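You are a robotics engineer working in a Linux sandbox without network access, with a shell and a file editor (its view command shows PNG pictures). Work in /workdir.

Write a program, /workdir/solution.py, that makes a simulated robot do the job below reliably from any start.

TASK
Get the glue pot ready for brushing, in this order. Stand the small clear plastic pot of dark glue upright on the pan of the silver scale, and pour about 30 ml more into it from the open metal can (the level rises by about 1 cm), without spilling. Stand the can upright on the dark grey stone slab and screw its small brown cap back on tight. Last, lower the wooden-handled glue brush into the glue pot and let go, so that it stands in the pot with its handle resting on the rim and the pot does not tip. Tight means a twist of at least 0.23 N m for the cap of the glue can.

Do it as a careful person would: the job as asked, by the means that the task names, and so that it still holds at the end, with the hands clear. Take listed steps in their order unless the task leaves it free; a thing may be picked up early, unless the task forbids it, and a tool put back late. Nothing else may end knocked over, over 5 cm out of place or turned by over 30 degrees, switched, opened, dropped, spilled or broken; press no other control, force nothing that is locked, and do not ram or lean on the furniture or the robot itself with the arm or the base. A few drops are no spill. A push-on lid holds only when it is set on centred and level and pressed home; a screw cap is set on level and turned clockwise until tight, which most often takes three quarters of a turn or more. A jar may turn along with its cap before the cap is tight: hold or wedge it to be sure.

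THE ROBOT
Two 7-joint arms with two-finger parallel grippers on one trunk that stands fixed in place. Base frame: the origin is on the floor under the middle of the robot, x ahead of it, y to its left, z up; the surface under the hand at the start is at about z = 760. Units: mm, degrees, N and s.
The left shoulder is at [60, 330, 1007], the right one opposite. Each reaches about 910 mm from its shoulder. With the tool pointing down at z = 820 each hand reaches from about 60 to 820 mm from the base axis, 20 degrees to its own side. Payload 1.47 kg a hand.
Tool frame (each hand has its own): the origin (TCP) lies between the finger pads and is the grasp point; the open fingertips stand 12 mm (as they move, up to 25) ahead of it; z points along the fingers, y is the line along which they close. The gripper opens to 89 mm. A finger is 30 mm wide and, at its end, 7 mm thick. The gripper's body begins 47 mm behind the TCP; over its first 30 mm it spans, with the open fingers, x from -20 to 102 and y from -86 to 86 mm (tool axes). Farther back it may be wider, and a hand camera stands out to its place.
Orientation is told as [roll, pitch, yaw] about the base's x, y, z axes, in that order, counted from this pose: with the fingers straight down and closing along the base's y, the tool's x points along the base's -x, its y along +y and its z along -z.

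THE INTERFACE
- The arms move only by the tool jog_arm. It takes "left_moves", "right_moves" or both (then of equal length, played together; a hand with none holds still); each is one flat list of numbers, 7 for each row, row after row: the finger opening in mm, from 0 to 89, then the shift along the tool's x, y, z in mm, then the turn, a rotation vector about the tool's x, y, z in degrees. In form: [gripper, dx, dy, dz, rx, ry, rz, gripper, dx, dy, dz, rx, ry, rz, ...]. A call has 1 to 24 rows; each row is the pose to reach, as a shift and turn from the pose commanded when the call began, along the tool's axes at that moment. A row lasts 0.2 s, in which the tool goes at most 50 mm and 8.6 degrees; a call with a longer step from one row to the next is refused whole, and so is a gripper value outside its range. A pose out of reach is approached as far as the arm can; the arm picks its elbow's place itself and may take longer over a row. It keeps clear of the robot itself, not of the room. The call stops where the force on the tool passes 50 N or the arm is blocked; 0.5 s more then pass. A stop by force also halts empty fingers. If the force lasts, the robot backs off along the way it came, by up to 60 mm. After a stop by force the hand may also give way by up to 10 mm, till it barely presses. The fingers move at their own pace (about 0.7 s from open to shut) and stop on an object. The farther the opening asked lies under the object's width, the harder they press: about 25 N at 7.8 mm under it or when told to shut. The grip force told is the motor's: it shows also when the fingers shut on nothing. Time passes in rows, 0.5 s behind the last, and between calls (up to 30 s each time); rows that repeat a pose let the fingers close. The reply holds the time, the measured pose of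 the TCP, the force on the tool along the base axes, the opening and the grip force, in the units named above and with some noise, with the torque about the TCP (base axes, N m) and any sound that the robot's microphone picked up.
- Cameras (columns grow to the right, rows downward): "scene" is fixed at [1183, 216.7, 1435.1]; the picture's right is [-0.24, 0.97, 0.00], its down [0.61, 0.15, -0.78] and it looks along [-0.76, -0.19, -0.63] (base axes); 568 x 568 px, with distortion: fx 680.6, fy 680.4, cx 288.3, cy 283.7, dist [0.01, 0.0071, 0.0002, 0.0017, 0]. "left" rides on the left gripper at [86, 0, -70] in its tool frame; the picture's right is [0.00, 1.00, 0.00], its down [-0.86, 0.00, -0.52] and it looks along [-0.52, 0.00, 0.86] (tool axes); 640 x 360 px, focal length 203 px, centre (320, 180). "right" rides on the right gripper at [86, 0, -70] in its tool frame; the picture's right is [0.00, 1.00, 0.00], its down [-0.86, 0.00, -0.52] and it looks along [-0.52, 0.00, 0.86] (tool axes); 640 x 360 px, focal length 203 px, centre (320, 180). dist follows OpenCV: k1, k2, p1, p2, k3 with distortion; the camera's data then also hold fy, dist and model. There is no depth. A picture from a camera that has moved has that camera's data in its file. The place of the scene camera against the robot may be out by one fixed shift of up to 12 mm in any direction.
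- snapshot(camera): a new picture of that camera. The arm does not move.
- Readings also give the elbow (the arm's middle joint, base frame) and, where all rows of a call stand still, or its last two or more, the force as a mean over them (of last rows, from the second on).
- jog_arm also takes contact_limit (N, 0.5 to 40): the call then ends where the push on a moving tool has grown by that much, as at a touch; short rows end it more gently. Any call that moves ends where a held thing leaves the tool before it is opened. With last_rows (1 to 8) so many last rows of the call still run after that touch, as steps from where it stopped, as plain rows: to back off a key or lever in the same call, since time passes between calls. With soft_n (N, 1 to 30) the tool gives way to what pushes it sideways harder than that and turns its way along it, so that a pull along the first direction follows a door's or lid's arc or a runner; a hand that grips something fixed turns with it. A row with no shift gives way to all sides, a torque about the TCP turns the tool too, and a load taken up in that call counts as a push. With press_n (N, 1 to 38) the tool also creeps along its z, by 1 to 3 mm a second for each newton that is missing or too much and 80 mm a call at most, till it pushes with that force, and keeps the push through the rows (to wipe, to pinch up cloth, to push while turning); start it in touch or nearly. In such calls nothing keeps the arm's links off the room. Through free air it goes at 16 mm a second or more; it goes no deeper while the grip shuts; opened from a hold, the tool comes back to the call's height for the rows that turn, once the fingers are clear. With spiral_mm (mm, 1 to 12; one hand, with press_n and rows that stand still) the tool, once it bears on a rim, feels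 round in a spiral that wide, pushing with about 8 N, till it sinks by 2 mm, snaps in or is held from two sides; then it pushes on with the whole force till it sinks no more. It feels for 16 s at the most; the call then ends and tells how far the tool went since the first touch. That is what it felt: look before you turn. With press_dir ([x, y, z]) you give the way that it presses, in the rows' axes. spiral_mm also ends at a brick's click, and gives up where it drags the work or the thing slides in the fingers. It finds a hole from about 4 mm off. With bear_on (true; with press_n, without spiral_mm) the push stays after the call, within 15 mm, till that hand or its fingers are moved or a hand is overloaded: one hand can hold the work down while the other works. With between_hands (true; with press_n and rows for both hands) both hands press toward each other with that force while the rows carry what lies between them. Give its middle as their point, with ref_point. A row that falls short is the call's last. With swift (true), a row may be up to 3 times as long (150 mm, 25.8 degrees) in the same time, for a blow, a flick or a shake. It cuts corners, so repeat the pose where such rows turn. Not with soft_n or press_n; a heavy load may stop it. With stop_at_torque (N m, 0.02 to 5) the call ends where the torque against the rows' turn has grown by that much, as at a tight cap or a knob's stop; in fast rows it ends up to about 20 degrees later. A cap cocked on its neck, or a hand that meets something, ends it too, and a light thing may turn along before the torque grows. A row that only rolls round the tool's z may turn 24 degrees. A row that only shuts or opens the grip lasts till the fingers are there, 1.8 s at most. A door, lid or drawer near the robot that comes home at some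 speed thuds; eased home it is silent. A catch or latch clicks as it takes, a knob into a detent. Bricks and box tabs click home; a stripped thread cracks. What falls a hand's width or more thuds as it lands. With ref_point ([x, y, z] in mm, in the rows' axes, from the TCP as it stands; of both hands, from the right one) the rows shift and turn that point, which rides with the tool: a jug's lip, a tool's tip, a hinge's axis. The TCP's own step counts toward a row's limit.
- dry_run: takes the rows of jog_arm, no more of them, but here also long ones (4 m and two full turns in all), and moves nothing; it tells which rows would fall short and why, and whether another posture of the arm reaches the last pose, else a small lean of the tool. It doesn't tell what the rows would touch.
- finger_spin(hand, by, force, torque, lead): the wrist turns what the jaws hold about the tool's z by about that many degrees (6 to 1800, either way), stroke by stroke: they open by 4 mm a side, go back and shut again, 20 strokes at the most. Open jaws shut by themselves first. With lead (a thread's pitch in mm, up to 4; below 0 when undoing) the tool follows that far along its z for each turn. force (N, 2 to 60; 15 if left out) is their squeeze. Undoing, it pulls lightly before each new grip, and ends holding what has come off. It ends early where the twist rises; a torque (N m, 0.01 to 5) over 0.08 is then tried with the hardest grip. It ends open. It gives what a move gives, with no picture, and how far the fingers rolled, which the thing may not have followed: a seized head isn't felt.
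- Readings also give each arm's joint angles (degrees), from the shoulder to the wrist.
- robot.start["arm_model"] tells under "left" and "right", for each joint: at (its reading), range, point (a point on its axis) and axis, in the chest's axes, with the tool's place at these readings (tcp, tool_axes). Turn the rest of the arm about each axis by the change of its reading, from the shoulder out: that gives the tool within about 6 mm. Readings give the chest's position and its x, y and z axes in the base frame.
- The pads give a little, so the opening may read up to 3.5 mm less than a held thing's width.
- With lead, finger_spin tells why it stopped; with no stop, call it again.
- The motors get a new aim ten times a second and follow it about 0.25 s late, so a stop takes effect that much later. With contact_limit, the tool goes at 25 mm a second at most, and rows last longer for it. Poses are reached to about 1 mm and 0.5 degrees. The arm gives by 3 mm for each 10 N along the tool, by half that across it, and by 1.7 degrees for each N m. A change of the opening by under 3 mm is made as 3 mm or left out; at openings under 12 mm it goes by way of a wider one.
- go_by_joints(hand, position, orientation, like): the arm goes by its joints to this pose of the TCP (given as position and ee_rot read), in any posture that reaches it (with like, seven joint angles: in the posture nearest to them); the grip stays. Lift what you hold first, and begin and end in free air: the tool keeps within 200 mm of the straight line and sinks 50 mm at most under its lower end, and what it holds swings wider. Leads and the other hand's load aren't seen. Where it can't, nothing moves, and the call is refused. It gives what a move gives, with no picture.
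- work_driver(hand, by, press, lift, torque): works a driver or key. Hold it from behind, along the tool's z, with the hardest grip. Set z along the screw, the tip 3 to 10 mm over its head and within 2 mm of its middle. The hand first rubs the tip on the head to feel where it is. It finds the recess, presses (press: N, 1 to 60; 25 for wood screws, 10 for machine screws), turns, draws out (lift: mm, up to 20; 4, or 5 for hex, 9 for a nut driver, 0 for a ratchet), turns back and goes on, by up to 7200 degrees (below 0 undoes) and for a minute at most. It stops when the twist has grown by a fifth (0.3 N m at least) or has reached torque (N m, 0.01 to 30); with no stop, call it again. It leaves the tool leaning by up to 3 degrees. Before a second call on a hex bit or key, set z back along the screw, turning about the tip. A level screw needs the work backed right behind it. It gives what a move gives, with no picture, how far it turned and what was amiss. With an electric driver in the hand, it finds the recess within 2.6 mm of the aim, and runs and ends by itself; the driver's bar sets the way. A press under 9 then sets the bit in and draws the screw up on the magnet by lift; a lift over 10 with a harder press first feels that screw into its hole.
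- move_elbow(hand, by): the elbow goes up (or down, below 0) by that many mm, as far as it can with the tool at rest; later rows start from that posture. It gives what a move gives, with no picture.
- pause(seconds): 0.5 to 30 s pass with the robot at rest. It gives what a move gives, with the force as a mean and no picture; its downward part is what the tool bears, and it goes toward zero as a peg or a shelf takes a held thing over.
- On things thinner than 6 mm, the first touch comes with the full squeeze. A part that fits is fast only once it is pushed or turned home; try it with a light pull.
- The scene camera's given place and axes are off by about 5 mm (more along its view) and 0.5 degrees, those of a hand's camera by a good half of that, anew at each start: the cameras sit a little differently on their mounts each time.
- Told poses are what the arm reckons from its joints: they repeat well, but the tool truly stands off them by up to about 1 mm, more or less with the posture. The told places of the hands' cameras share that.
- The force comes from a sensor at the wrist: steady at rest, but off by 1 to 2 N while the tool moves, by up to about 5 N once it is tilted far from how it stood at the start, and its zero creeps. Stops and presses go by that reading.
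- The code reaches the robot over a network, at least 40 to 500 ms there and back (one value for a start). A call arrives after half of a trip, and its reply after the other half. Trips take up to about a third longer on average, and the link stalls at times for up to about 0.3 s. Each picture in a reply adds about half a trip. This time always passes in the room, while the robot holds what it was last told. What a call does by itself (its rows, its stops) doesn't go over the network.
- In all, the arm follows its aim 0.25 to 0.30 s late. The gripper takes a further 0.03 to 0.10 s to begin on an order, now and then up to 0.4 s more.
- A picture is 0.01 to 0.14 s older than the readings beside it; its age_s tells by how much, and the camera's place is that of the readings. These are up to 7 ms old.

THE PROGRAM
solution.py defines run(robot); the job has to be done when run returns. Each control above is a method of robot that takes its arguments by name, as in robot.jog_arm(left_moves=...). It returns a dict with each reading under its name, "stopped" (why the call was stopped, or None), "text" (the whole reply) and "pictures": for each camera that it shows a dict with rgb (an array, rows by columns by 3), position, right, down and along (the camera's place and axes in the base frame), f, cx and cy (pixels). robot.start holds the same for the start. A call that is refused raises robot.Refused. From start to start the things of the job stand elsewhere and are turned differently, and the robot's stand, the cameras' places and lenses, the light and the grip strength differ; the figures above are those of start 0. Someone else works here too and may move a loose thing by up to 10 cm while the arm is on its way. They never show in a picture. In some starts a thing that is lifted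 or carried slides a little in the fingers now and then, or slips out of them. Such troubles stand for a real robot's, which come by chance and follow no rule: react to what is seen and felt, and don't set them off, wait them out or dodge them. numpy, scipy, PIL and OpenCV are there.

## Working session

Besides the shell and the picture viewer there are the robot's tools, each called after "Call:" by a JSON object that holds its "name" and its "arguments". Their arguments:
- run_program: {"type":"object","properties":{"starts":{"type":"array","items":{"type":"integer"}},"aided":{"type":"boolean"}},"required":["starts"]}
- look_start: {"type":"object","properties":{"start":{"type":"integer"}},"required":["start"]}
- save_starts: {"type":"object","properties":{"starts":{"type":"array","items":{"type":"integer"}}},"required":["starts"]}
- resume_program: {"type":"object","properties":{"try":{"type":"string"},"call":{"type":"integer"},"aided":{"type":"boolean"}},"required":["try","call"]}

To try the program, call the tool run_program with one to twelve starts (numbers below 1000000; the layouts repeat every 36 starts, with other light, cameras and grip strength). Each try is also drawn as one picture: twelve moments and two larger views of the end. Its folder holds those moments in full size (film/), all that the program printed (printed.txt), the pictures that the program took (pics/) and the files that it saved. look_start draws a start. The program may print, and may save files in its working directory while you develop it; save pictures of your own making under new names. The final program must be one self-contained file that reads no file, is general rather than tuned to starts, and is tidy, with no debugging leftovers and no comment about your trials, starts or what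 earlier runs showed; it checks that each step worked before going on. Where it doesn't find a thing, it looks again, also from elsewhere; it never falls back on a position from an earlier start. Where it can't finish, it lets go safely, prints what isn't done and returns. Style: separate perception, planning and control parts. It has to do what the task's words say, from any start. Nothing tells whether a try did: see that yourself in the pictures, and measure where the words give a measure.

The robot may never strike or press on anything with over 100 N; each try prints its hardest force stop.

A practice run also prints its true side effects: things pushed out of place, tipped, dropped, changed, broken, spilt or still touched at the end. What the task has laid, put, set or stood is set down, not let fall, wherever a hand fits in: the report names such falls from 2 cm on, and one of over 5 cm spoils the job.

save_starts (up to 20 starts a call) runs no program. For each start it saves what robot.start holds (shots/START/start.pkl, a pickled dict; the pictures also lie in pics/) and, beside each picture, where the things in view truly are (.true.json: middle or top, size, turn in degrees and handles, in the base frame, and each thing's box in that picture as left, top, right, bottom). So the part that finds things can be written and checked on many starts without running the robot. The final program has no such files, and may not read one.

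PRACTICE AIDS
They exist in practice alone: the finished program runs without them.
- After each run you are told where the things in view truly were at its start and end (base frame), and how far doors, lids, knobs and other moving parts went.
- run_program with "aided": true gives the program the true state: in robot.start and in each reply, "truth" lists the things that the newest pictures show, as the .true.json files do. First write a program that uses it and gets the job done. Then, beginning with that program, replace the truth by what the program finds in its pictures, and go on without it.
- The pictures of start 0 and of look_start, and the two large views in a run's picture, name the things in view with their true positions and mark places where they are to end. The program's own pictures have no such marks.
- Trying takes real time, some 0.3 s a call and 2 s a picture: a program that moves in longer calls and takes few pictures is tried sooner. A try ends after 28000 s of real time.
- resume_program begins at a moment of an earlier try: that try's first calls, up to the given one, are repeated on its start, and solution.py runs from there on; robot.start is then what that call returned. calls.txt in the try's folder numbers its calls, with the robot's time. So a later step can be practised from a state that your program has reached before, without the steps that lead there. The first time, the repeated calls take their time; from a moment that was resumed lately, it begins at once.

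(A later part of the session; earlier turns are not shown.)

```bash
cd /workdir; cat src/p2_planning.py
```

```text
# ======================================================================================
# Planning
# ======================================================================================

FREE_HEIGHT = TABLE + 290  # a tool up here is over everything on the table
WRIST_BEHIND_TCP, WRIST_REACH = 247.0, 660.0
TRIALS = 1500
RANDOM = np.random.default_rng(0)

LOOKOUTS = {  # a free hand rests at its first one
    "left": [Pose(vector(480, 250, 1160), tool_axes(0, 8, 180)),
             Pose(vector(600, 140, 1150), tool_axes(-20, 28, 180)),
             Pose(vector(500, 60, 1150), tool_axes(-15, 15, 180)),
             Pose(vector(370, 100, 1120), tool_axes(0, -5, 180))],
    "right": [Pose(vector(390, -370, 1140), tool_axes(25, 5, 180)),
              Pose(vector(610, -180, 1150), tool_axes(30, 28, 180)),
              Pose(vector(520, -260, 1130), tool_axes(10, 12, 180)),
              Pose(vector(370, -200, 1120), tool_axes(0, -5, 180))],
}
ASIDE = Pose(vector(380, 420, 1140), tool_axes(0, 8, 180))  # leaves the pot to the right hand
SCALE_GATES = [(-150, 2, 0), (-25, -125, 0)]  # where the pot still just clears the scale's edge
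OPEN, NARROW = 89.0, 14.0


def grasp(offset, tilt, roll=0.0):
    """How a thing sits in a tool that has taken it at an offset from its origin."""
    return seen_from(Pose(vector(*offset), tool_axes(0, tilt, roll)), Pose(np.zeros(3), np.eye(3)))


Hold = namedtuple("Hold", "in_tool opening width stand_offs freedom")
"""A way to hold a thing. The stand-offs, each back and up, lead to it."""

POT_HOLD = Hold(grasp((0, 0, 38), 0, 180), OPEN, 67.5, [(0, 150), (0, 70), (0, 50)],
                Freedom((0, 0, 0), [(0, 0), (0, 0), (-32, 4), (0, 0)]))
CAN_HOLD = Hold(grasp((-5, 0, 80), 75), OPEN, 84.5, [(90, 70), (50, 22), (50, 0)],
                Freedom((0, 0, 0), [(-8, 8), (-1, 1), (-64, 8), (0, 0)]))
CAN_BRACE = Hold(grasp((-7, 0, 55), 82), OPEN, 84.5, [(110, 110), (60, 55), (60, 0)], None)
CAP_HOLD = Hold(grasp((-4.5, 0, 30.5), 42), 55.0, 36.5, [(0, 110), (0, 45), (0, 33)], None)
TIPPING_HOLDS = {  # the cap sits at the fingers' very corner, so that it can be set down turned
    CAP: Hold(grasp((-9, 0, 27), 60), 55.0, 36.5, [(-20, 110), (-20, 45), (0, 33)], None),
    CAP_ON_SIDE: Hold(grasp((-18, 0, 27), 60), 55.0, 36.5, [(-25, 110), (-25, 55), (0, 40)], None),
}
BRUSH_GRIP = (78, 0, 26.5)
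BRUSH_HOLD = Hold(grasp(BRUSH_GRIP, 0), 27.0, 11.5, [(0, 130), (0, 55), (0, 34)],
                  Freedom((78, 0, BRUSH_RADIUS), [(-24, 24), (0, 0), (0, 0), (-40, 40)]))
STROKE, THREAD_PITCH = 50.0, 3.0  # one stroke turns the cap this far
BRUSH_LEAN = 39.0  # at which the handle just meets the rim
BRUSH_RELEASE = 40.0  # an opening in which the handle can settle

Reach = namedtuple("Reach", "arm joints other_arm")
"""An arm, how it stands, and the balls that cover the other one."""
Route = namedtuple("Route", "pick way postures room")
"""The chosen alternative: its index, by name its poses and the joints at them, its least room."""
Pour = namedtuple("Pour", "azimuth postures")
"""Where the fingers point while pouring, and the postures that the arm goes through."""


class Setback(Exception):
    """A step went wrong in a way that another go may put right."""


class Arm:
    """The kinematics and bulk of one arm, for many postures at a time."""

    def __init__(self, model, chest):
        self.zero = np.array(model["at"])
        self.low, self.high = np.array(model["range"]).T
        self.points = point_of(chest, model["point"])
        self.shoulder = self.points[0]
        axes = rotate(chest.axes, model["axis"])
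        self.axes = axes / np.linalg.norm(axes, axis=1, keepdims=True)
        self.crosses = np.array([np.cross(np.eye(3), axis) for axis in self.axes])
        tool = Rotation.from_matrix(np.transpose(model["tool_axes"])).as_matrix()
        self.tool = composed(chest, Pose(np.array(model["tcp"]), tool))

    def bearing(self, place):
        return azimuth_of(place - self.shoulder)

    def raised(self, pose):
        """A tool pose lifted to free air, and drawn in as far as the arm's length asks."""
        place = at_height(pose.place, np.maximum(pose.place[..., 2], FREE_HEIGHT))
        wrist = place - WRIST_BEHIND_TCP * pose.axes[..., 2] - self.shoulder
        excess = spacing(wrist, 0) - np.sqrt(np.maximum(WRIST_REACH ** 2 - wrist[..., 2] ** 2, 0))
        return Pose(place - heading(azimuth_of(wrist)) * np.maximum(excess, 0)[..., None], pose.axes)

    def forward(self, joints):
        """The tool's poses, and each joint's point and axis."""
        angles = np.radians(joints - self.zero).T[..., None, None]
        axes, shift = np.broadcast_to(np.eye(3), (len(joints), 3, 3)), 0.0
        points, directions = [], []
        for point, axis, cross, angle in zip(self.points, self.axes, self.crosses, angles):
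            points.append(axes @ point + shift)
            directions.append(axes @ axis)
            axes = axes @ (np.eye(3) + np.sin(angle) * cross + (1 - np.cos(angle)) * (cross @ cross))
            shift = points[-1] - axes @ point
        return composed(Pose(shift, axes), self.tool), np.stack(points, 1), np.stack(directions, 1)

    def solve(self, goal, joints, rounds):
        """Joints that reach the goal poses with least motion, and by how much they miss."""
        for remaining in range(rounds, -1, -1):
            tool, points, directions = self.forward(joints)
            twist = Rotation.from_matrix(goal.axes @ inverse(tool.axes)).as_rotvec()
            error = np.hstack([goal.place - tool.place, 200 * twist])
            if not remaining:
                return joints, np.linalg.norm(error, axis=1)
            rates = np.dstack([np.cross(directions, tool.place[:, None] - points), 200 * directions])
            damped = inverse(rates) @ rates + 100 * np.eye(6)
            change = np.degrees(rates @ np.linalg.solve(damped, error[..., None]))[..., 0]
            change *= np.minimum(1, 25 / (np.abs(change).max(1, keepdims=True) + 1e-9))
            joints = np.clip(joints + change, self.low, self.high)

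    def balls(self, joints, gap):
        """Centres and radii of balls that cover the hand and the forearm; the elbow comes last."""
        half, share = gap / 2, gap / 89
        pairs = [(x, half + 4, 18 - 12 * share ** 3, 7) for x in (-8, 8)]
        pairs += [(0, half + 9, -25, 16), (0, 42 + 34 * share, -45 - 25 * share ** 2, 13),
                  (0, 27, -72, 27), (0, 20, -105, 33)]
        hand = np.array([(x, side * y, z, radius) for x, y, z, radius in pairs for side in (-1, 1)]
                        + [(-42, 0, -102, 23), (93, 0, -87, 21), (0, 0, -140, 46), (0, 0, -185, 45)])
        tool, points, directions = self.forward(joints)
        elbow, wrist = points[:, 3], points[:, 4]
        forearm = directions[:, 4] * ((elbow - wrist) * directions[:, 4]).sum(1, keepdims=True)
        links = [wrist + side * 35 * directions[:, 5] for side in (-1, 1)]
        links += [wrist + part * forearm for part in (0.25, 0.5, 0.75)] + [elbow]
        centres = np.hstack([tool.place[:, None] + hand[:, :3] @ inverse(tool.axes), np.stack(links, 1)])
        return centres, np.r_[hand[:, 3], 48, 48, 52, 52, 52, 85]


def beside(points, obstacle):
    """Level distance from an obstacle's side; below 0 within it."""
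    out = np.abs((points - obstacle.top.place) @ obstacle.top.axes[:, :2]) - obstacle.half
    return np.linalg.norm(np.maximum(out, 0), axis=-1) + np.minimum(out.max(-1), 0) - obstacle.radius


def roominess(centres, radii, obstacles, other_arm):
    """How much room each posture leaves; the slim parts of the hand need less than the links."""
    bulky = radii >= 45
    room = np.where(bulky, centres[..., 2] - TABLE, np.inf)
    for obstacle in obstacles:
        aside, above = beside(centres, obstacle), centres[..., 2] - obstacle.top.place[2]
        outside = np.hypot(np.maximum(aside, 0), np.maximum(above, 0))
        room = np.minimum(room, outside + np.minimum(np.maximum(aside, above), 0))
    others, other_radii = other_arm
    apart = (centres ** 2).sum(-1)[..., None] + (others ** 2).sum(-1) - 2 * centres @ others.T
    room = np.minimum(room, (np.sqrt(np.abs(apart)) - other_radii).min(-1) - 20) - radii
    return np.where(bulky, room, 10 + 2 * room).min(-1)


def best_route(reach, way, obstacles, cost=0.0, gap=OPEN, regroup=True):
    """Picks, among alternative ways, the one that the arm can follow with most room to spare.

    With regroup the arm goes to the first pose by its joints, in any posture; else it jogs there.
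    """
    arm = reach.arm
    way = {name: Pose(np.broadcast_to(place, (TRIALS, 3)), np.broadcast_to(axes, (TRIALS, 3, 3)))
           for name, (place, axes) in way.items()}

    def ease(postures):
        centres, radii = arm.balls(postures, gap)
        margin = np.minimum(postures - arm.low, arm.high - postures).min(1)
        sagging = np.maximum(arm.shoulder[2] + 15 - centres[:, -1, 2], 0)
        outward = centres[:, -1, 1] * np.sign(arm.shoulder[1])  # an elbow on its own side is out of the way
        room = roominess(centres, radii, obstacles, reach.other_arm)
        return np.min([room, 2 * margin, 10 + 0.2 * outward], 0).clip(None, 50) - sagging

    def by_joints(goal, postures):
        blend = RANDOM.uniform(0, 1.5, (TRIALS, 1)).clip(0, 1)
        seeds = postures + blend * (0.9 * RANDOM.uniform(arm.low, arm.high, (TRIALS, 7)) - postures)
        reached, miss = arm.solve(goal, seeds, 30)
        eases = [ease(postures + share * (reached - postures)) for share in np.linspace(0.2, 1, 7)]
        begin, halfway = (arm.forward(each)[0].place for each in (postures, (postures + reached) / 2))
        swing = np.linalg.norm(halfway - (begin + goal.place) / 2, axis=1)
        travel = 0.03 * np.abs(reached - postures).max(1) + 20 * ramp(swing, 150, 250)
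        return reached, np.min(eases, 0) - travel - 100 * np.maximum(miss - 1, 0)

    def by_jogging(goal, postures):
        begin = arm.forward(postures)[0]
        shift = goal.place - begin.place
        twist = turn_between(begin.axes, goal.axes)
        lengths = np.maximum(np.linalg.norm(shift, axis=1) / 45, np.linalg.norm(twist, axis=1) / 10)
        steps, eases = int(np.median(lengths)) + 1, []
        for share in np.arange(1, steps + 1) / steps:
            before, between = postures, Pose(begin.place + share * shift, begin.axes @ turn(twist, share))
            postures, miss = arm.solve(between, before, 3)
            jerk = np.maximum(np.abs(postures - before).max(1) - 12, 0)
            eases.append(ease(postures) - 2 * jerk - 100 * np.maximum(miss - 1, 0))
        return postures, np.min(eases, 0)

    alive, postures, trail = np.arange(TRIALS), np.tile(reach.joints, (TRIALS, 1)), {}
    worst, total = np.full(TRIALS, np.inf), np.zeros(TRIALS)
    for legs, (name, goal) in enumerate(way.items(), 1):
        travel = by_joints if regroup and legs == 1 else by_jogging
        postures, eased = travel(Pose(goal.place[alive], goal.axes[alive]), postures)
        trail[name] = dict(zip(alive, postures))
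        worst[alive], total[alive] = np.minimum(worst[alive], eased), total[alive] + eased
        keep = np.argsort((cost - worst - total / legs)[alive])[:max(3 * len(alive) // 4, 300)]
        alive, postures = alive[keep], postures[keep]
    pick = alive[0]
    if worst[pick] < -14:
        raise Setback("no way for the arm with room enough")
    return Route(pick, {name: Pose(pose.place[pick], pose.axes[pick]) for name, pose in way.items()},
                 {name: trail[name][pick] for name in way}, worst[pick])


def spread(low, high):
    return RANDOM.uniform(low, high, TRIALS)


def low_heights(place):
    """Heights at which to carry a small thing from a place; most of them just clear the slab."""
    return max(SLAB_TOP + 15, place[2] + 20) + 220 * spread(0, 1) ** 5


def passing_height(bench, thing, radius, *places):
    """The height for a thing's foot, just over whatever lies near its way through these places."""
    path = np.linspace(places[:-1], places[1:], 30)
    return 16 + max(obstacle.top.place[2] for obstacle in bench.obstacles(thing)
                    if beside(path, obstacle).min() < radius + 18)


def backed(tool, by, up=0.0):
    """A tool pose drawn back level, against the way its fingers point, and lifted."""
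    return shifted(tool, up * UP - by * heading(azimuth_of(tool.axes[..., 2])))


def viewpoints(target, azimuth, elevation, distance, swivel):
    """Tool poses, camera toward the arm's side, that show a target from a direction."""
    toward = -(heading(azimuth) * np.cos(np.radians(elevation))[:, None]
               + UP * np.sin(np.radians(elevation))[:, None])
    facing = azimuth + 180 + swivel
    ahead = np.degrees(np.arctan2((toward * heading(facing)).sum(1), -toward[:, 2]))
    axes = tool_axes(facing, ahead - 20, 180)
    return Pose(target - toward * distance[:, None] - axes @ CAMERA_IN_TOOL, axes)


def withdrawn(tool):
    return shifted(tool, -70 * tool.axes[..., 2])


def taking_way(arm, thing, hold):
    """From free air by two places to look from, and one to go straight in from, to the grasp."""
    take = carrying(thing, hold.in_tool)
    far, near, poised = (backed(take, *stand_off) for stand_off in hold.stand_offs)
    return {"enter": arm.raised(far), "far": far, "near": near, "poised": poised, "take": take}


def leaving_way(arm, tool):
    return {"clear": withdrawn(tool), "leave": arm.raised(withdrawn(tool))}


def plan_rest(reach, bench, lookout):
    return best_route(reach, {"enter": lookout}, bench.obstacles())


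def plan_pot(reach, bench):
    """From above; then a low carry, onto the scale by a gate that leads past the tare button."""
    pot, spot = bench[POT].place, point_of(bench.pan, [-10, -10, 0])
    gates = point_of(bench[SCALE], SCALE_GATES)
    heights = np.array([passing_height(bench, POT, POT_RADIUS, pot, gate, spot) for gate in gates])
    gate, height = gates[np.argmin(spacing(gates, pot) + 20 * heights)], heights.min()
    taking, setting = spread(-40, 130), spread(-20, 60)
    way = taking_way(reach.arm, upright(pot, taking), POT_HOLD)
    put = carrying(upright(spot, setting), POT_HOLD.in_tool)
    way |= {"lift": shifted(way["take"], (height - pot[2]) * UP),
            "gate": carrying(upright(at_height(gate, height), setting), POT_HOLD.in_tool),
            "over": shifted(put, (height - spot[2]) * UP), "put": put}
    return best_route(reach, way | leaving_way(reach.arm, put), bench.obstacles(POT),
                      0.1 * np.abs(taking) + 0.1 * np.abs(setting))


def pouring(pot, azimuth, tilt):
    """The can's pose, tipped to the left of an azimuth, with its lip over the pot."""
    height = np.interp(tilt, [0, 30, 45, 60, 75, 90, 110], [160, 140, 112, 84, 58, 36, 30])
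    aside = np.interp(tilt, [0, 30, 45, 60], [90, 45, 22, 10])
    lip = pot + (POT_HEIGHT + height) * UP + aside * heading(azimuth - 90)
    axes = turn(heading(azimuth), -tilt) @ turn(UP, azimuth)
    return Pose(lip - rotate(axes, [0, NECK_RADIUS, CAN_HEIGHT]), axes)


def can_spot(bench, left, right):
    """The place on the slab nearest to its middle that both arms reach with ease."""
    room = SLAB_HALF[0] - CAN_RADIUS - 10
    offsets = grid(np.linspace(-room, room, 25), np.linspace(-room, room, 25), [SLAB_TOP - TABLE])
    places = point_of(bench[SLAB], offsets)
    stretch = (np.maximum(spacing(places, left.shoulder) - 760, 0) ** 2
               + np.maximum(spacing(places, right.shoulder) - 785, 0) ** 2)
    return places[np.argmin(stretch + 0.05 * spacing(offsets, 0) ** 2)]


def setting_way(arm, spot, height, in_tool):
    put = carrying(upright(spot, arm.bearing(spot) + spread(-35, -5)), in_tool)
    return {"over": shifted(put, (height - spot[2]) * UP), "put": put} | leaving_way(arm, put)


def plan_can(reach, bench, spot):
    """From the side, in a posture that lasts through pouring and setting down."""
    arm, can, pot = reach.arm, bench[CAN].place, bench[POT].place
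    azimuth = arm.bearing(pot) + spread(-32, -12)
    tipping = [pouring(pot, azimuth, tilt) for tilt in (0, 45, 80, 110, 45, 0)]
    beside_pot = tipping[0].place.mean(0)
    height = passing_height(bench, CAN, CAN_RADIUS, can, beside_pot, spot, can)
    way = taking_way(arm, upright(can, arm.bearing(can) + spread(-42, -10)), CAN_HOLD)
    way["lift"] = shifted(way["take"], (height - can[2]) * UP)
    by_pot = dict(enumerate(carrying(pose, CAN_HOLD.in_tool) for pose in tipping))
    by_pot = {"beside": shifted(by_pot[0], (height - beside_pot[2]) * UP)} | by_pot
    way |= by_pot | setting_way(arm, spot, height, CAN_HOLD.in_tool)
    route = best_route(reach, way, bench.obstacles(CAN))
    return route, Pour(azimuth[route.pick], [route.postures[name] for name in by_pot])


def plan_setting(reach, bench, spot, height, in_tool):
    way = setting_way(reach.arm, spot, height, in_tool)
    return best_route(reach, way, bench.obstacles(CAN), regroup=False)


def plan_reading(reach, bench):
    """A view of the display from the left, under the pouring hand."""
    side = azimuth_of(bench[SCALE].axes[:, 0]) + spread(95, 135)
    distance, swivel = spread(235, 290), spread(-10, 75)
    look = viewpoints(point_of(bench[SCALE], DISPLAY_MIDDLE), side, spread(38, 47), distance, swivel)
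    way = {"enter": reach.arm.raised(backed(look, 40)), "look": look}
    return best_route(reach, way, bench.obstacles(CAN), 0.1 * distance, gap=NARROW)


def cap_hold(arm, can):
    """Fingers at a slant, so that the camera looks down on cap and mouth; flatter for a far can."""
    far = ramp(spacing(can, arm.shoulder), 800, 860)
    return CAP_HOLD._replace(in_tool=grasp((-4.5 - 4 * far, 0, 30.5 - far), 42 + 8 * far))


def turning_way(arm, can, hold):
    seat = can + CAP_SEAT * UP
    cap = upright(seat, arm.bearing(seat) + STROKE / 2 + spread(-15, 15))
    begin = carrying(cap, hold.in_tool)
    end = carrying(Pose(seat, cap.axes @ turn(UP, -STROKE)), hold.in_tool)
    return {"begin": begin, "end": end, "again": begin, "last": end} | leaving_way(arm, end)


def capping_way(arm, can, hold):
    """Up beside the can, in over its mouth and through the strokes."""
    way = turning_way(arm, can, hold)
    hover = backed(way["begin"], 50, 42)
    rise = shifted(hover, -spread(90, 170)[:, None] * heading(arm.bearing(can) - spread(0, 50)))
    return {"rise": rise, "hover": hover} | way


def plan_cap(reach, bench, hold):
    """The cap is carried low to where it waits while the other hand takes hold of the can."""
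    arm, cap, can = reach.arm, bench[CAP].place, bench[CAN].place
    way = taking_way(arm, upright(cap, arm.bearing(cap) + spread(-25, 35)), hold)
    height = low_heights(cap)
    spot = can - spread(200, 300)[:, None] * heading(arm.bearing(can) - spread(0, 30))
    waiting = upright(at_height(spot, height), arm.bearing(spot) + spread(-10, 25))
    way["lift"] = shifted(way["take"], (height - cap[2])[:, None] * UP)
    way |= {"wait": carrying(waiting, hold.in_tool)} | capping_way(arm, can, hold)
    return best_route(reach, way, bench.obstacles(), 0.3 * height, hold.opening)


def plan_inspection(reach, bench):
    cap = bench[CAP].place
    way = taking_way(reach.arm, upright(cap, reach.arm.bearing(cap) + spread(-60, 60)), CAP_HOLD)
    return best_route(reach, {name: way[name] for name in ("enter", "far")}, bench.obstacles())


def plan_tipping(reach, bench, lie):
    """A quarter turn of the cap, away from the robot; it is set down on a clear spot close by."""
    arm, cap, obstacles = reach.arm, bench[CAP], bench.obstacles()
    if lie is CAP:
        cap = upright(cap.place, arm.bearing(cap.place) + spread(-70, 70))
    spot = vector(spread(420, 560), spread(-190, 80), TABLE)
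    cramped = np.maximum(60 - np.min([beside(spot, obstacle) for obstacle in obstacles], 0), 0)
    way = taking_way(arm, cap, TIPPING_HOLDS[lie])
    height = low_heights(cap.place) + 30
    facing = np.clip(arm.bearing(spot) + spread(-30, 30), -60, 60)
    put = Pose(spot + 28.5 * UP, tool_axes(facing, -30))
    way |= {"lift": Pose(at_height(way["take"].place, height), way["take"].axes),
            "over": Pose(at_height(spot, height), put.axes), "put": put}
    cost = 0.1 * spacing(spot, cap.place) + 0.3 * height + 3 * cramped
    return best_route(reach, way | leaving_way(arm, put), obstacles, cost, CAP_HOLD.opening)


def plan_capping(reach, bench, hold):
    way = capping_way(reach.arm, bench[CAN].place, hold)
    return best_route(reach, way, bench.obstacles(), gap=hold.opening, regroup=False)


def plan_retightening(reach, bench, hold):
    way = turning_way(reach.arm, bench[CAN].place, hold)
    way = taking_way(reach.arm, composed(way["begin"], hold.in_tool), hold) | way
    return best_route(reach, way, bench.obstacles(), gap=hold.opening)


def plan_brace(reach, bench):
    """The other hand's hold on the can, as low as the slab allows."""
    foot, lower = bench[CAN].place, spread(-10, 18).clip(0)
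    can = upright(foot - lower[:, None] * UP, reach.arm.bearing(foot) + spread(-30, 40))
    return best_route(reach, taking_way(reach.arm, can, CAN_BRACE), bench.obstacles(CAN), -lower)


def brush_pose(tip, facing, tilt, roll):
    """The brush with its tip at a place, as a tool with that azimuth, tilt and roll would hold it."""
    axes = tool_axes(facing, tilt, roll) @ BRUSH_HOLD.in_tool.axes
    return Pose(tip - rotate(axes, BRUSH_TIP), axes)


def dipping_way(arm, pot, in_tool):
    """The brush goes in leaning, till its tip is at the far wall and its handle at the rim."""
    facing, tilt = arm.bearing(pot) + spread(-25, 25), spread(65, 90)
    roll = np.degrees(np.arccos(np.cos(np.radians(BRUSH_LEAN)) / np.sin(np.radians(tilt))))
    roll *= RANDOM.choice([-1, 1], TRIALS)
    leaning = heading(azimuth_of(tool_axes(facing, tilt, roll)[..., 0]))
    tips = {"above": pot + 115 * UP, "rim": pot + 78 * UP, "put": pot + 8 * UP - 22 * leaning}
    way = {name: carrying(brush_pose(tip, facing, tilt, roll), in_tool) for name, tip in tips.items()}
    return way | leaving_way(arm, way["put"])


def plan_brush(reach, bench):
    """From above; then the brush is carried low, past the near side of the can, and up to the pot."""
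    arm, brush, pot = reach.arm, bench[BRUSH], bench[POT].place
    way = taking_way(arm, brush, BRUSH_HOLD)
    height, facing = low_heights(brush.place), arm.bearing(pot) + spread(-15, 15)
    passing = at_height(bench[CAN].place - spread(150, 220)[:, None] * heading(0), height + BRUSH_GRIP[2])
    nearby = brush_pose(pot + (POT_HEIGHT + 60) * UP - 100 * heading(facing), facing, 60, 0)
    way |= {"lift": shifted(way["take"], (height - brush.place[2])[:, None] * UP),
            "pass": Pose(passing, tool_axes(spread(-10, 20), 0)), "nearby": carrying(nearby, BRUSH_HOLD.in_tool)}
    way |= dipping_way(arm, pot, BRUSH_HOLD.in_tool)
    return best_route(reach, way, bench.obstacles(BRUSH), 0.3 * height, BRUSH_HOLD.opening)


def plan_dip(reach, bench, in_tool):
    way = dipping_way(reach.arm, bench[POT].place, in_tool)
    return best_route(reach, way, bench.obstacles(BRUSH), gap=BRUSH_RELEASE, regroup=False)


class Dosing:
    """Chooses short pours, each from what the one before it gave."""

    EMPTY_CAN = 200.0
    FLOW = 0.5  # ml in one row, for each degree of tilt past the brink
    DRAIN = 16.0  # ml that move the brink by one degree
    RAMP_ROWS = 1.5

    def __init__(self, can_weight):
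        millilitres = (can_weight / 0.00981 - self.EMPTY_CAN) / GLUE_DENSITY
        self.brink = min(self.brink_for(millilitres), 89) - 4
        self.flowing = False

    @staticmethod
    def brink_for(millilitres):
        """The tilt at which that much glue reaches the can's lip."""
        x, y, z = grid(np.arange(-42, 43, 3.0), np.arange(-42, 43, 3.0), np.arange(2.5, CAN_HEIGHT, 3)).T
        inside = np.hypot(x, y) < np.interp(z, [122, 150], [41.5, 15])
        tilts = np.radians(np.arange(110.0, 30.0, -1))
        heights = np.outer(np.cos(tilts), z[inside] - CAN_HEIGHT) - np.outer(np.sin(tilts), x[inside] - 15)
        return np.interp(millilitres, 0.027 * (heights < 0).sum(1), np.degrees(tilts))

    def next_pour(self, missing):
        """The tilt to go to and the number of rows to stay there."""
        portion = missing if self.flowing and missing < 12 else min(0.6 * missing, 13)
        head = np.clip(portion / (self.FLOW * (4 + self.RAMP_ROWS)), 1.8, 3.5)
        rows = np.clip(round(portion / (self.FLOW * head) - self.RAMP_ROWS), 1, 6 if self.flowing else 4)
        return self.brink + head, int(rows)

    def note(self, tilt, rows, gained):
        self.brink = tilt - gained / (self.FLOW * (rows + self.RAMP_ROWS)) + gained / self.DRAIN
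        self.flowing |= gained > 1
```

```bash
cd /workdir; sed -n 1,330p src/p3_control.py
```

```text
# ======================================================================================
# Control
# ======================================================================================

DOSE, DOSE_TOLERANCE = 30.5, 2.5  # ml
TIGHT, TWIST_LIMIT = 0.28, 0.33  # N m
MOST_PIVOT = 25.0  # of a thing between the fingers
MOST_ROUNDS = 30
STEPS = ("stand the pot on the scale", "top up the pot", "stand the can on the slab",
         "screw the cap on tight", "stand the brush in the pot")

EMPTY = Pose(np.zeros(3), np.eye(3))
Load = namedtuple("Load", "thing hold")
Leg = namedtuple("Leg", "hand undo")
"""Something that a hand has done, and the call that takes it back."""


class Hand:
    """One arm with its gripper and camera. It notes its legs on a trail that both hands share."""

    def __init__(self, robot, side, readings, trail):
        self.robot, self.side, self.readings, self.trail = robot, side, readings, trail
        chest = Pose(np.array(readings["chest position"]), np.transpose(readings["chest axes"]))
        self.arm = Arm(readings["arm_model"][side], chest)
        self.aim, self.opening, self.mount = self.pose, OPEN, CAMERA_IN_TOOL
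        self.load, self.in_tool = None, EMPTY

    def read(self, name):
        return np.array(self.readings[f"{self.side}_{name}"], float)

    @property
    def pose(self):
        turned = Rotation.from_euler("xyz", self.read("ee_rot"), degrees=True).as_matrix()
        return Pose(self.read("position"), turned @ FINGERS_DOWN)

    @property
    def load_pose(self):
        return composed(self.pose, self.in_tool)

    @property
    def is_low(self):
        return self.pose.place[2] < FREE_HEIGHT - 12

    def is_at(self, pose):
        return (np.linalg.norm(self.pose.place - pose.place) < 4
                and np.linalg.norm(turn_between(self.pose.axes, pose.axes)) < 3)

    def spans(self, hold):
        return abs(self.read("finger_gap") - hold.width) < 3.5

    def order(self, control, **arguments):
        """Makes a call and notes its readings; tells why it was stopped, if it was."""
        try:
            reply = getattr(self.robot, control)(**arguments)
        except self.robot.Refused as refusal:
            raise Setback(f"the robot refused a move: {refusal}") from refusal
        self.readings.update(reply)
        return reply["stopped"]

    def note(self, undo, *arguments):
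        self.trail.append(Leg(self, partial(undo, *arguments)))

    def look(self):
        picture = self.robot.snapshot(camera=self.side)["pictures"][self.side]
        return View(picture, self.pose, self.read("finger_gap"), self.mount)

    def calibrate_camera(self):
        self.mount = self.mount + camera_offset([self.look()])

    def borne(self):
        """The downward force on the hand at rest."""
        self.order("pause", seconds=1.0)
        return -self.read("mean force")[2]

    # ---- moving ----

    def rise(self):
        """Gets up to free air, from where alone the arm may go by its joints."""
        if self.is_low:
            self.follow([self.arm.raised(self.aim)], step=30)
        if self.is_low:
            raise Setback(f"the {self.side} hand can't get up")

    def go_by_joints(self, route):
        """Goes to the first pose of a route, in the posture planned for it."""
        pose = route.way["enter"]
        with warnings.catch_warnings():
            warnings.simplefilter("ignore")  # at gimbal lock any of the angles' solutions will do
            angles = Rotation.from_matrix(pose.axes @ FINGERS_DOWN).as_euler("xyz", degrees=True)
        stopped = self.order("go_by_joints", hand=self.side, position=pose.place.tolist(),
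                             orientation=angles.tolist(), like=route.postures["enter"].tolist())
        self.aim = self.pose
        if stopped:
            raise Setback(f"the {self.side} arm was stopped: {stopped}")

    def enter(self, route, opening):
        self.note(self.grip, OPEN)
        self.go_by_joints(route)
        self.grip(opening)

    def follow(self, poses, step=40.0, spin=7.0, **options):
        """Jogs through poses, of which a repeated one is a row's wait; tells what cut that short."""
        rows = []
        for begin, end in zip([self.aim, *poses], poses):
            shift, twist = end.place - begin.place, turn_between(begin.axes, end.axes)
            count = int(max(np.linalg.norm(shift) / step, np.linalg.norm(twist) / spin) - 1e-6) + 1
            rows += [Pose(begin.place + share * shift, begin.axes @ turn(twist, share))
                     for share in np.arange(1, count + 1) / count]
        while rows:
            batch, rows = rows[:24], rows[24:]
            moves = [[self.opening, *seen_from(self.aim, row).place, *turn_between(self.aim.axes, row.axes)]
                     for row in batch]
            stopped = self.order("jog_arm", **{f"{self.side}_moves": np.ravel(moves).tolist()}, **options)
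            if stopped or not self.is_at(batch[-1]):
                self.aim = self.pose
                return stopped or "it fell short"
            self.aim = batch[-1]
        return None

    def play(self, poses, **pace):
        """Like follow, where nothing should be met and the load should stay."""
        trouble = self.follow(poses, **pace)
        self.feel_load()
        if trouble:
            raise Setback(f"the {self.side} hand didn't get there: {trouble}")

    def note_pose(self):
        self.note(self.go_back, composed(self.aim, self.in_tool))

    def go_back(self, pose):
        self.play([carrying(pose, self.in_tool)], step=20 if self.load else 30, spin=4)

    def move(self, *poses, **pace):
        for pose in poses:
            self.note_pose()
            self.play([pose], **pace)

    def carry(self, *poses, **pace):
        """Brings the load to these poses."""
        self.move(*(carrying(pose, self.in_tool) for pose in poses), **pace)

    def convey(self, pose, force):
        """Brings the load to a pose slowly, so that it is felt if it slides and meets something."""
        self.note(self.creep, composed(self.aim, self.in_tool), force, partial(self.check_load, 90))
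        self.creep(pose, force, partial(self.check_load, 15))

    def creep(self, pose, force, on_touch):
        for _ in range(4):
            touched = self.follow([carrying(pose, self.in_tool)], step=5, spin=4, contact_limit=force)
            self.feel_load()
            if not touched:
                return
            on_touch()
        raise Setback(f"something is in the way of the {self.load.thing.name}")

    def settle(self, pose):
        """Goes to a pose in free air, and then makes up for what the reading shows is left."""
        self.follow([pose])
        self.aim = self.pose
        if np.linalg.norm(self.aim.place - pose.place) > 1.5:
            self.play([pose])

    def feel_to(self, pose, force):
        """Creeps toward a pose until something is touched; tells how much of the way is left."""
        self.note_pose()
        for _ in range(3):
            before = self.pose.place
            if not self.follow([pose], step=5, contact_limit=force):
                break
            if np.linalg.norm(self.pose.place - before) < 2:
                break
        return np.linalg.norm(self.pose.place - pose.place)

    def lower_onto(self, pose, force, depth=10.0):
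        """Lowers the load until it bears; tells how high over the pose that is."""
        tool = carrying(pose, self.in_tool)
        if not self.follow([shifted(tool, -depth * UP)], step=4, contact_limit=force):
            raise Setback(f"nothing bears the {self.load.thing.name}")
        return self.pose.place[2] - tool.place[2]

    # ---- holding ----

    def grip(self, opening):
        if opening != self.opening:
            self.opening = opening
            self.follow([self.aim])

    def shut_on(self, thing, hold, pose):
        if self.feel_to(pose, 5) > 3:
            raise Setback(f"the fingers met something on their way round the {thing.name}")
        self.note(self.grip, hold.opening)
        self.grip(0.0)
        if not self.spans(hold):
            raise Setback(f"the fingers have missed the {thing.name}")

    def grasp(self, thing, hold, pose, lift):
        self.shut_on(thing, hold, pose)
        self.load, self.in_tool = Load(thing, hold), hold.in_tool
        self.note(self.put_back)
        self.play([shifted(self.aim, lift * UP)], step=10)

    def feel_load(self):
        if self.load and not self.spans(self.load.hold):
            name = self.load.thing.name
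            self.unload()
            raise Setback(f"the {name} has left the fingers")

    def check_load(self, most_slide):
        """Looks where the load sits in the fingers and makes up for it; a far move is a setback."""
        thing, hold = self.load
        sighting = find_held(self.look(), thing, hold.in_tool, hold.freedom)
        if sighting.score < thing.least:
            raise Setback(f"the {thing.name} doesn't show in the fingers")
        made_up = carrying(composed(self.aim, self.in_tool), sighting.pose)
        self.in_tool = sighting.pose
        if made_up.place[2] > self.aim.place[2] + 8:
            self.play([made_up], step=10, spin=4)
        slide = seen_from(sighting.pose, EMPTY).place - seen_from(hold.in_tool, EMPTY).place
        pivot = turn_between(hold.in_tool.axes, sighting.pose.axes)
        if np.linalg.norm(slide) > most_slide or np.linalg.norm(pivot) > MOST_PIVOT:
            raise Setback(f"the {thing.name} has moved in the fingers")

    def unload(self, opening=None):
        """The load is to stay where it is: the hand's way back now is to let go and draw out."""
        self.trail[:] = [leg for leg in self.trail if leg.hand is not self]
        self.note(self.leave, opening or self.load.hold.opening)
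        self.load, self.in_tool = None, EMPTY

    def put_back(self):
        drop = self.load_pose.place[2] - TABLE + 10
        self.follow([shifted(self.aim, -drop * UP)], step=4, contact_limit=4)
        self.unload()

    def leave(self, opening):
        self.grip(opening)
        if self.is_low:
            self.follow([withdrawn(self.aim)], step=30)
        self.rise()
        self.grip(OPEN)


class Job:
    """The steps of the job. Each begins with free hands; the look round after it shows if it held."""

    def __init__(self, robot):
        self.bench, self.trail = Bench(), []
        readings = dict(robot.start)
        self.hands = self.left, self.right = [Hand(robot, side, readings, self.trail) for side in LOOKOUTS]
        self.vantages = iter(())
        self.grams_shown, self.poured = None, 0.0
        self.cap_set_on = self.cap_tight = False
        self.brush_lean = None  # the azimuth toward which it was left leaning
        self.to_do = list(STEPS)

    # ---- keeping the arms apart ----

    def reach(self, hand, *later_postures):
        """What a hand has to plan with; the other arm is to go through the later postures."""
        other = self.right if hand is self.left else self.left
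        postures = np.array([other.read("joint angles"), *later_postures])
        centres, radii = other.arm.balls(postures, other.read("finger_gap"))
        return Reach(hand.arm, hand.read("joint angles"), (np.vstack(centres), np.tile(radii, len(postures))))

    def park(self, hand, pose):
        for tries_left in (2, 1, 0):
            try:
                if not hand.is_at(pose):
                    hand.rise()
                    hand.go_by_joints(plan_rest(self.reach(hand), self.bench, pose))
                return
            except Setback:
                if not tries_left:
                    raise

    def back_out(self, legs_to_keep=0):
        """Takes back the legs of both hands, the last one first; a hand that is free goes to rest."""
        while len(self.trail) > legs_to_keep:
            hand, undo = self.trail.pop()
            undo()
            if not any(leg.hand is hand for leg in self.trail):
                self.park(hand, LOOKOUTS[hand.side][0])

    def clear_hands(self):
        """Backs out all the way, whatever goes wrong on it; what is still held is put back."""
        while self.trail:
            try:
                self.back_out()
            except Setback as setback:
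                print(f"While clearing the hands: {setback}.")

    # ---- keeping track of the bench ----

    def looks_round(self):
        """Yields more and more views, as the hands go from lookout to lookout."""
        views = [hand.look() for hand in self.hands if not hand.is_at(LOOKOUTS[hand.side][0])]
        for lookouts in zip(*LOOKOUTS.values()):
            for hand, lookout in zip(self.hands, lookouts):
                self.park(hand, lookout)
            views = views + [hand.look() for hand in self.hands]
            yield views

    def sight(self, thing, search):
        """The thing's pose, by as many views as it takes to be sure of it, or None."""
        self.vantages, vantages = itertools.tee(self.vantages)
        for views in vantages:
            sighting = search(views)
            if sighting.score > 0.5:  # more than one view alone can give
                break
        for hand in self.hands:
            self.park(hand, LOOKOUTS[hand.side][0])
        return sighting.pose if sighting.score >= thing.least else None

    def find(self, thing):
        pose = self.sight(thing, lambda views: self.bench.search(views, thing))
        if pose is None:
            raise Setback(f"the {thing.name} is nowhere to be seen")
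        self.bench[thing] = pose

    def refind(self, thing, hand, known, tolerance):
        """A thing's pose by a close look, provided that it is still about where it was."""
        view = hand.look()
        sighting = find_near([view], thing, known.place, 48)
        if sighting.score < thing.least or spacing(sighting.pose.place, known.place) > tolerance:
            raise Setback(f"the {thing.name} is not where it was")
        return corrected(view, thing, known, sighting)

    def confirm(self, thing):
        """Raises a setback if a thing shows elsewhere than before."""
        known, views = self.bench[thing], [hand.look() for hand in self.hands]
        sighting = find_near(views, thing, known.place, 120)
```

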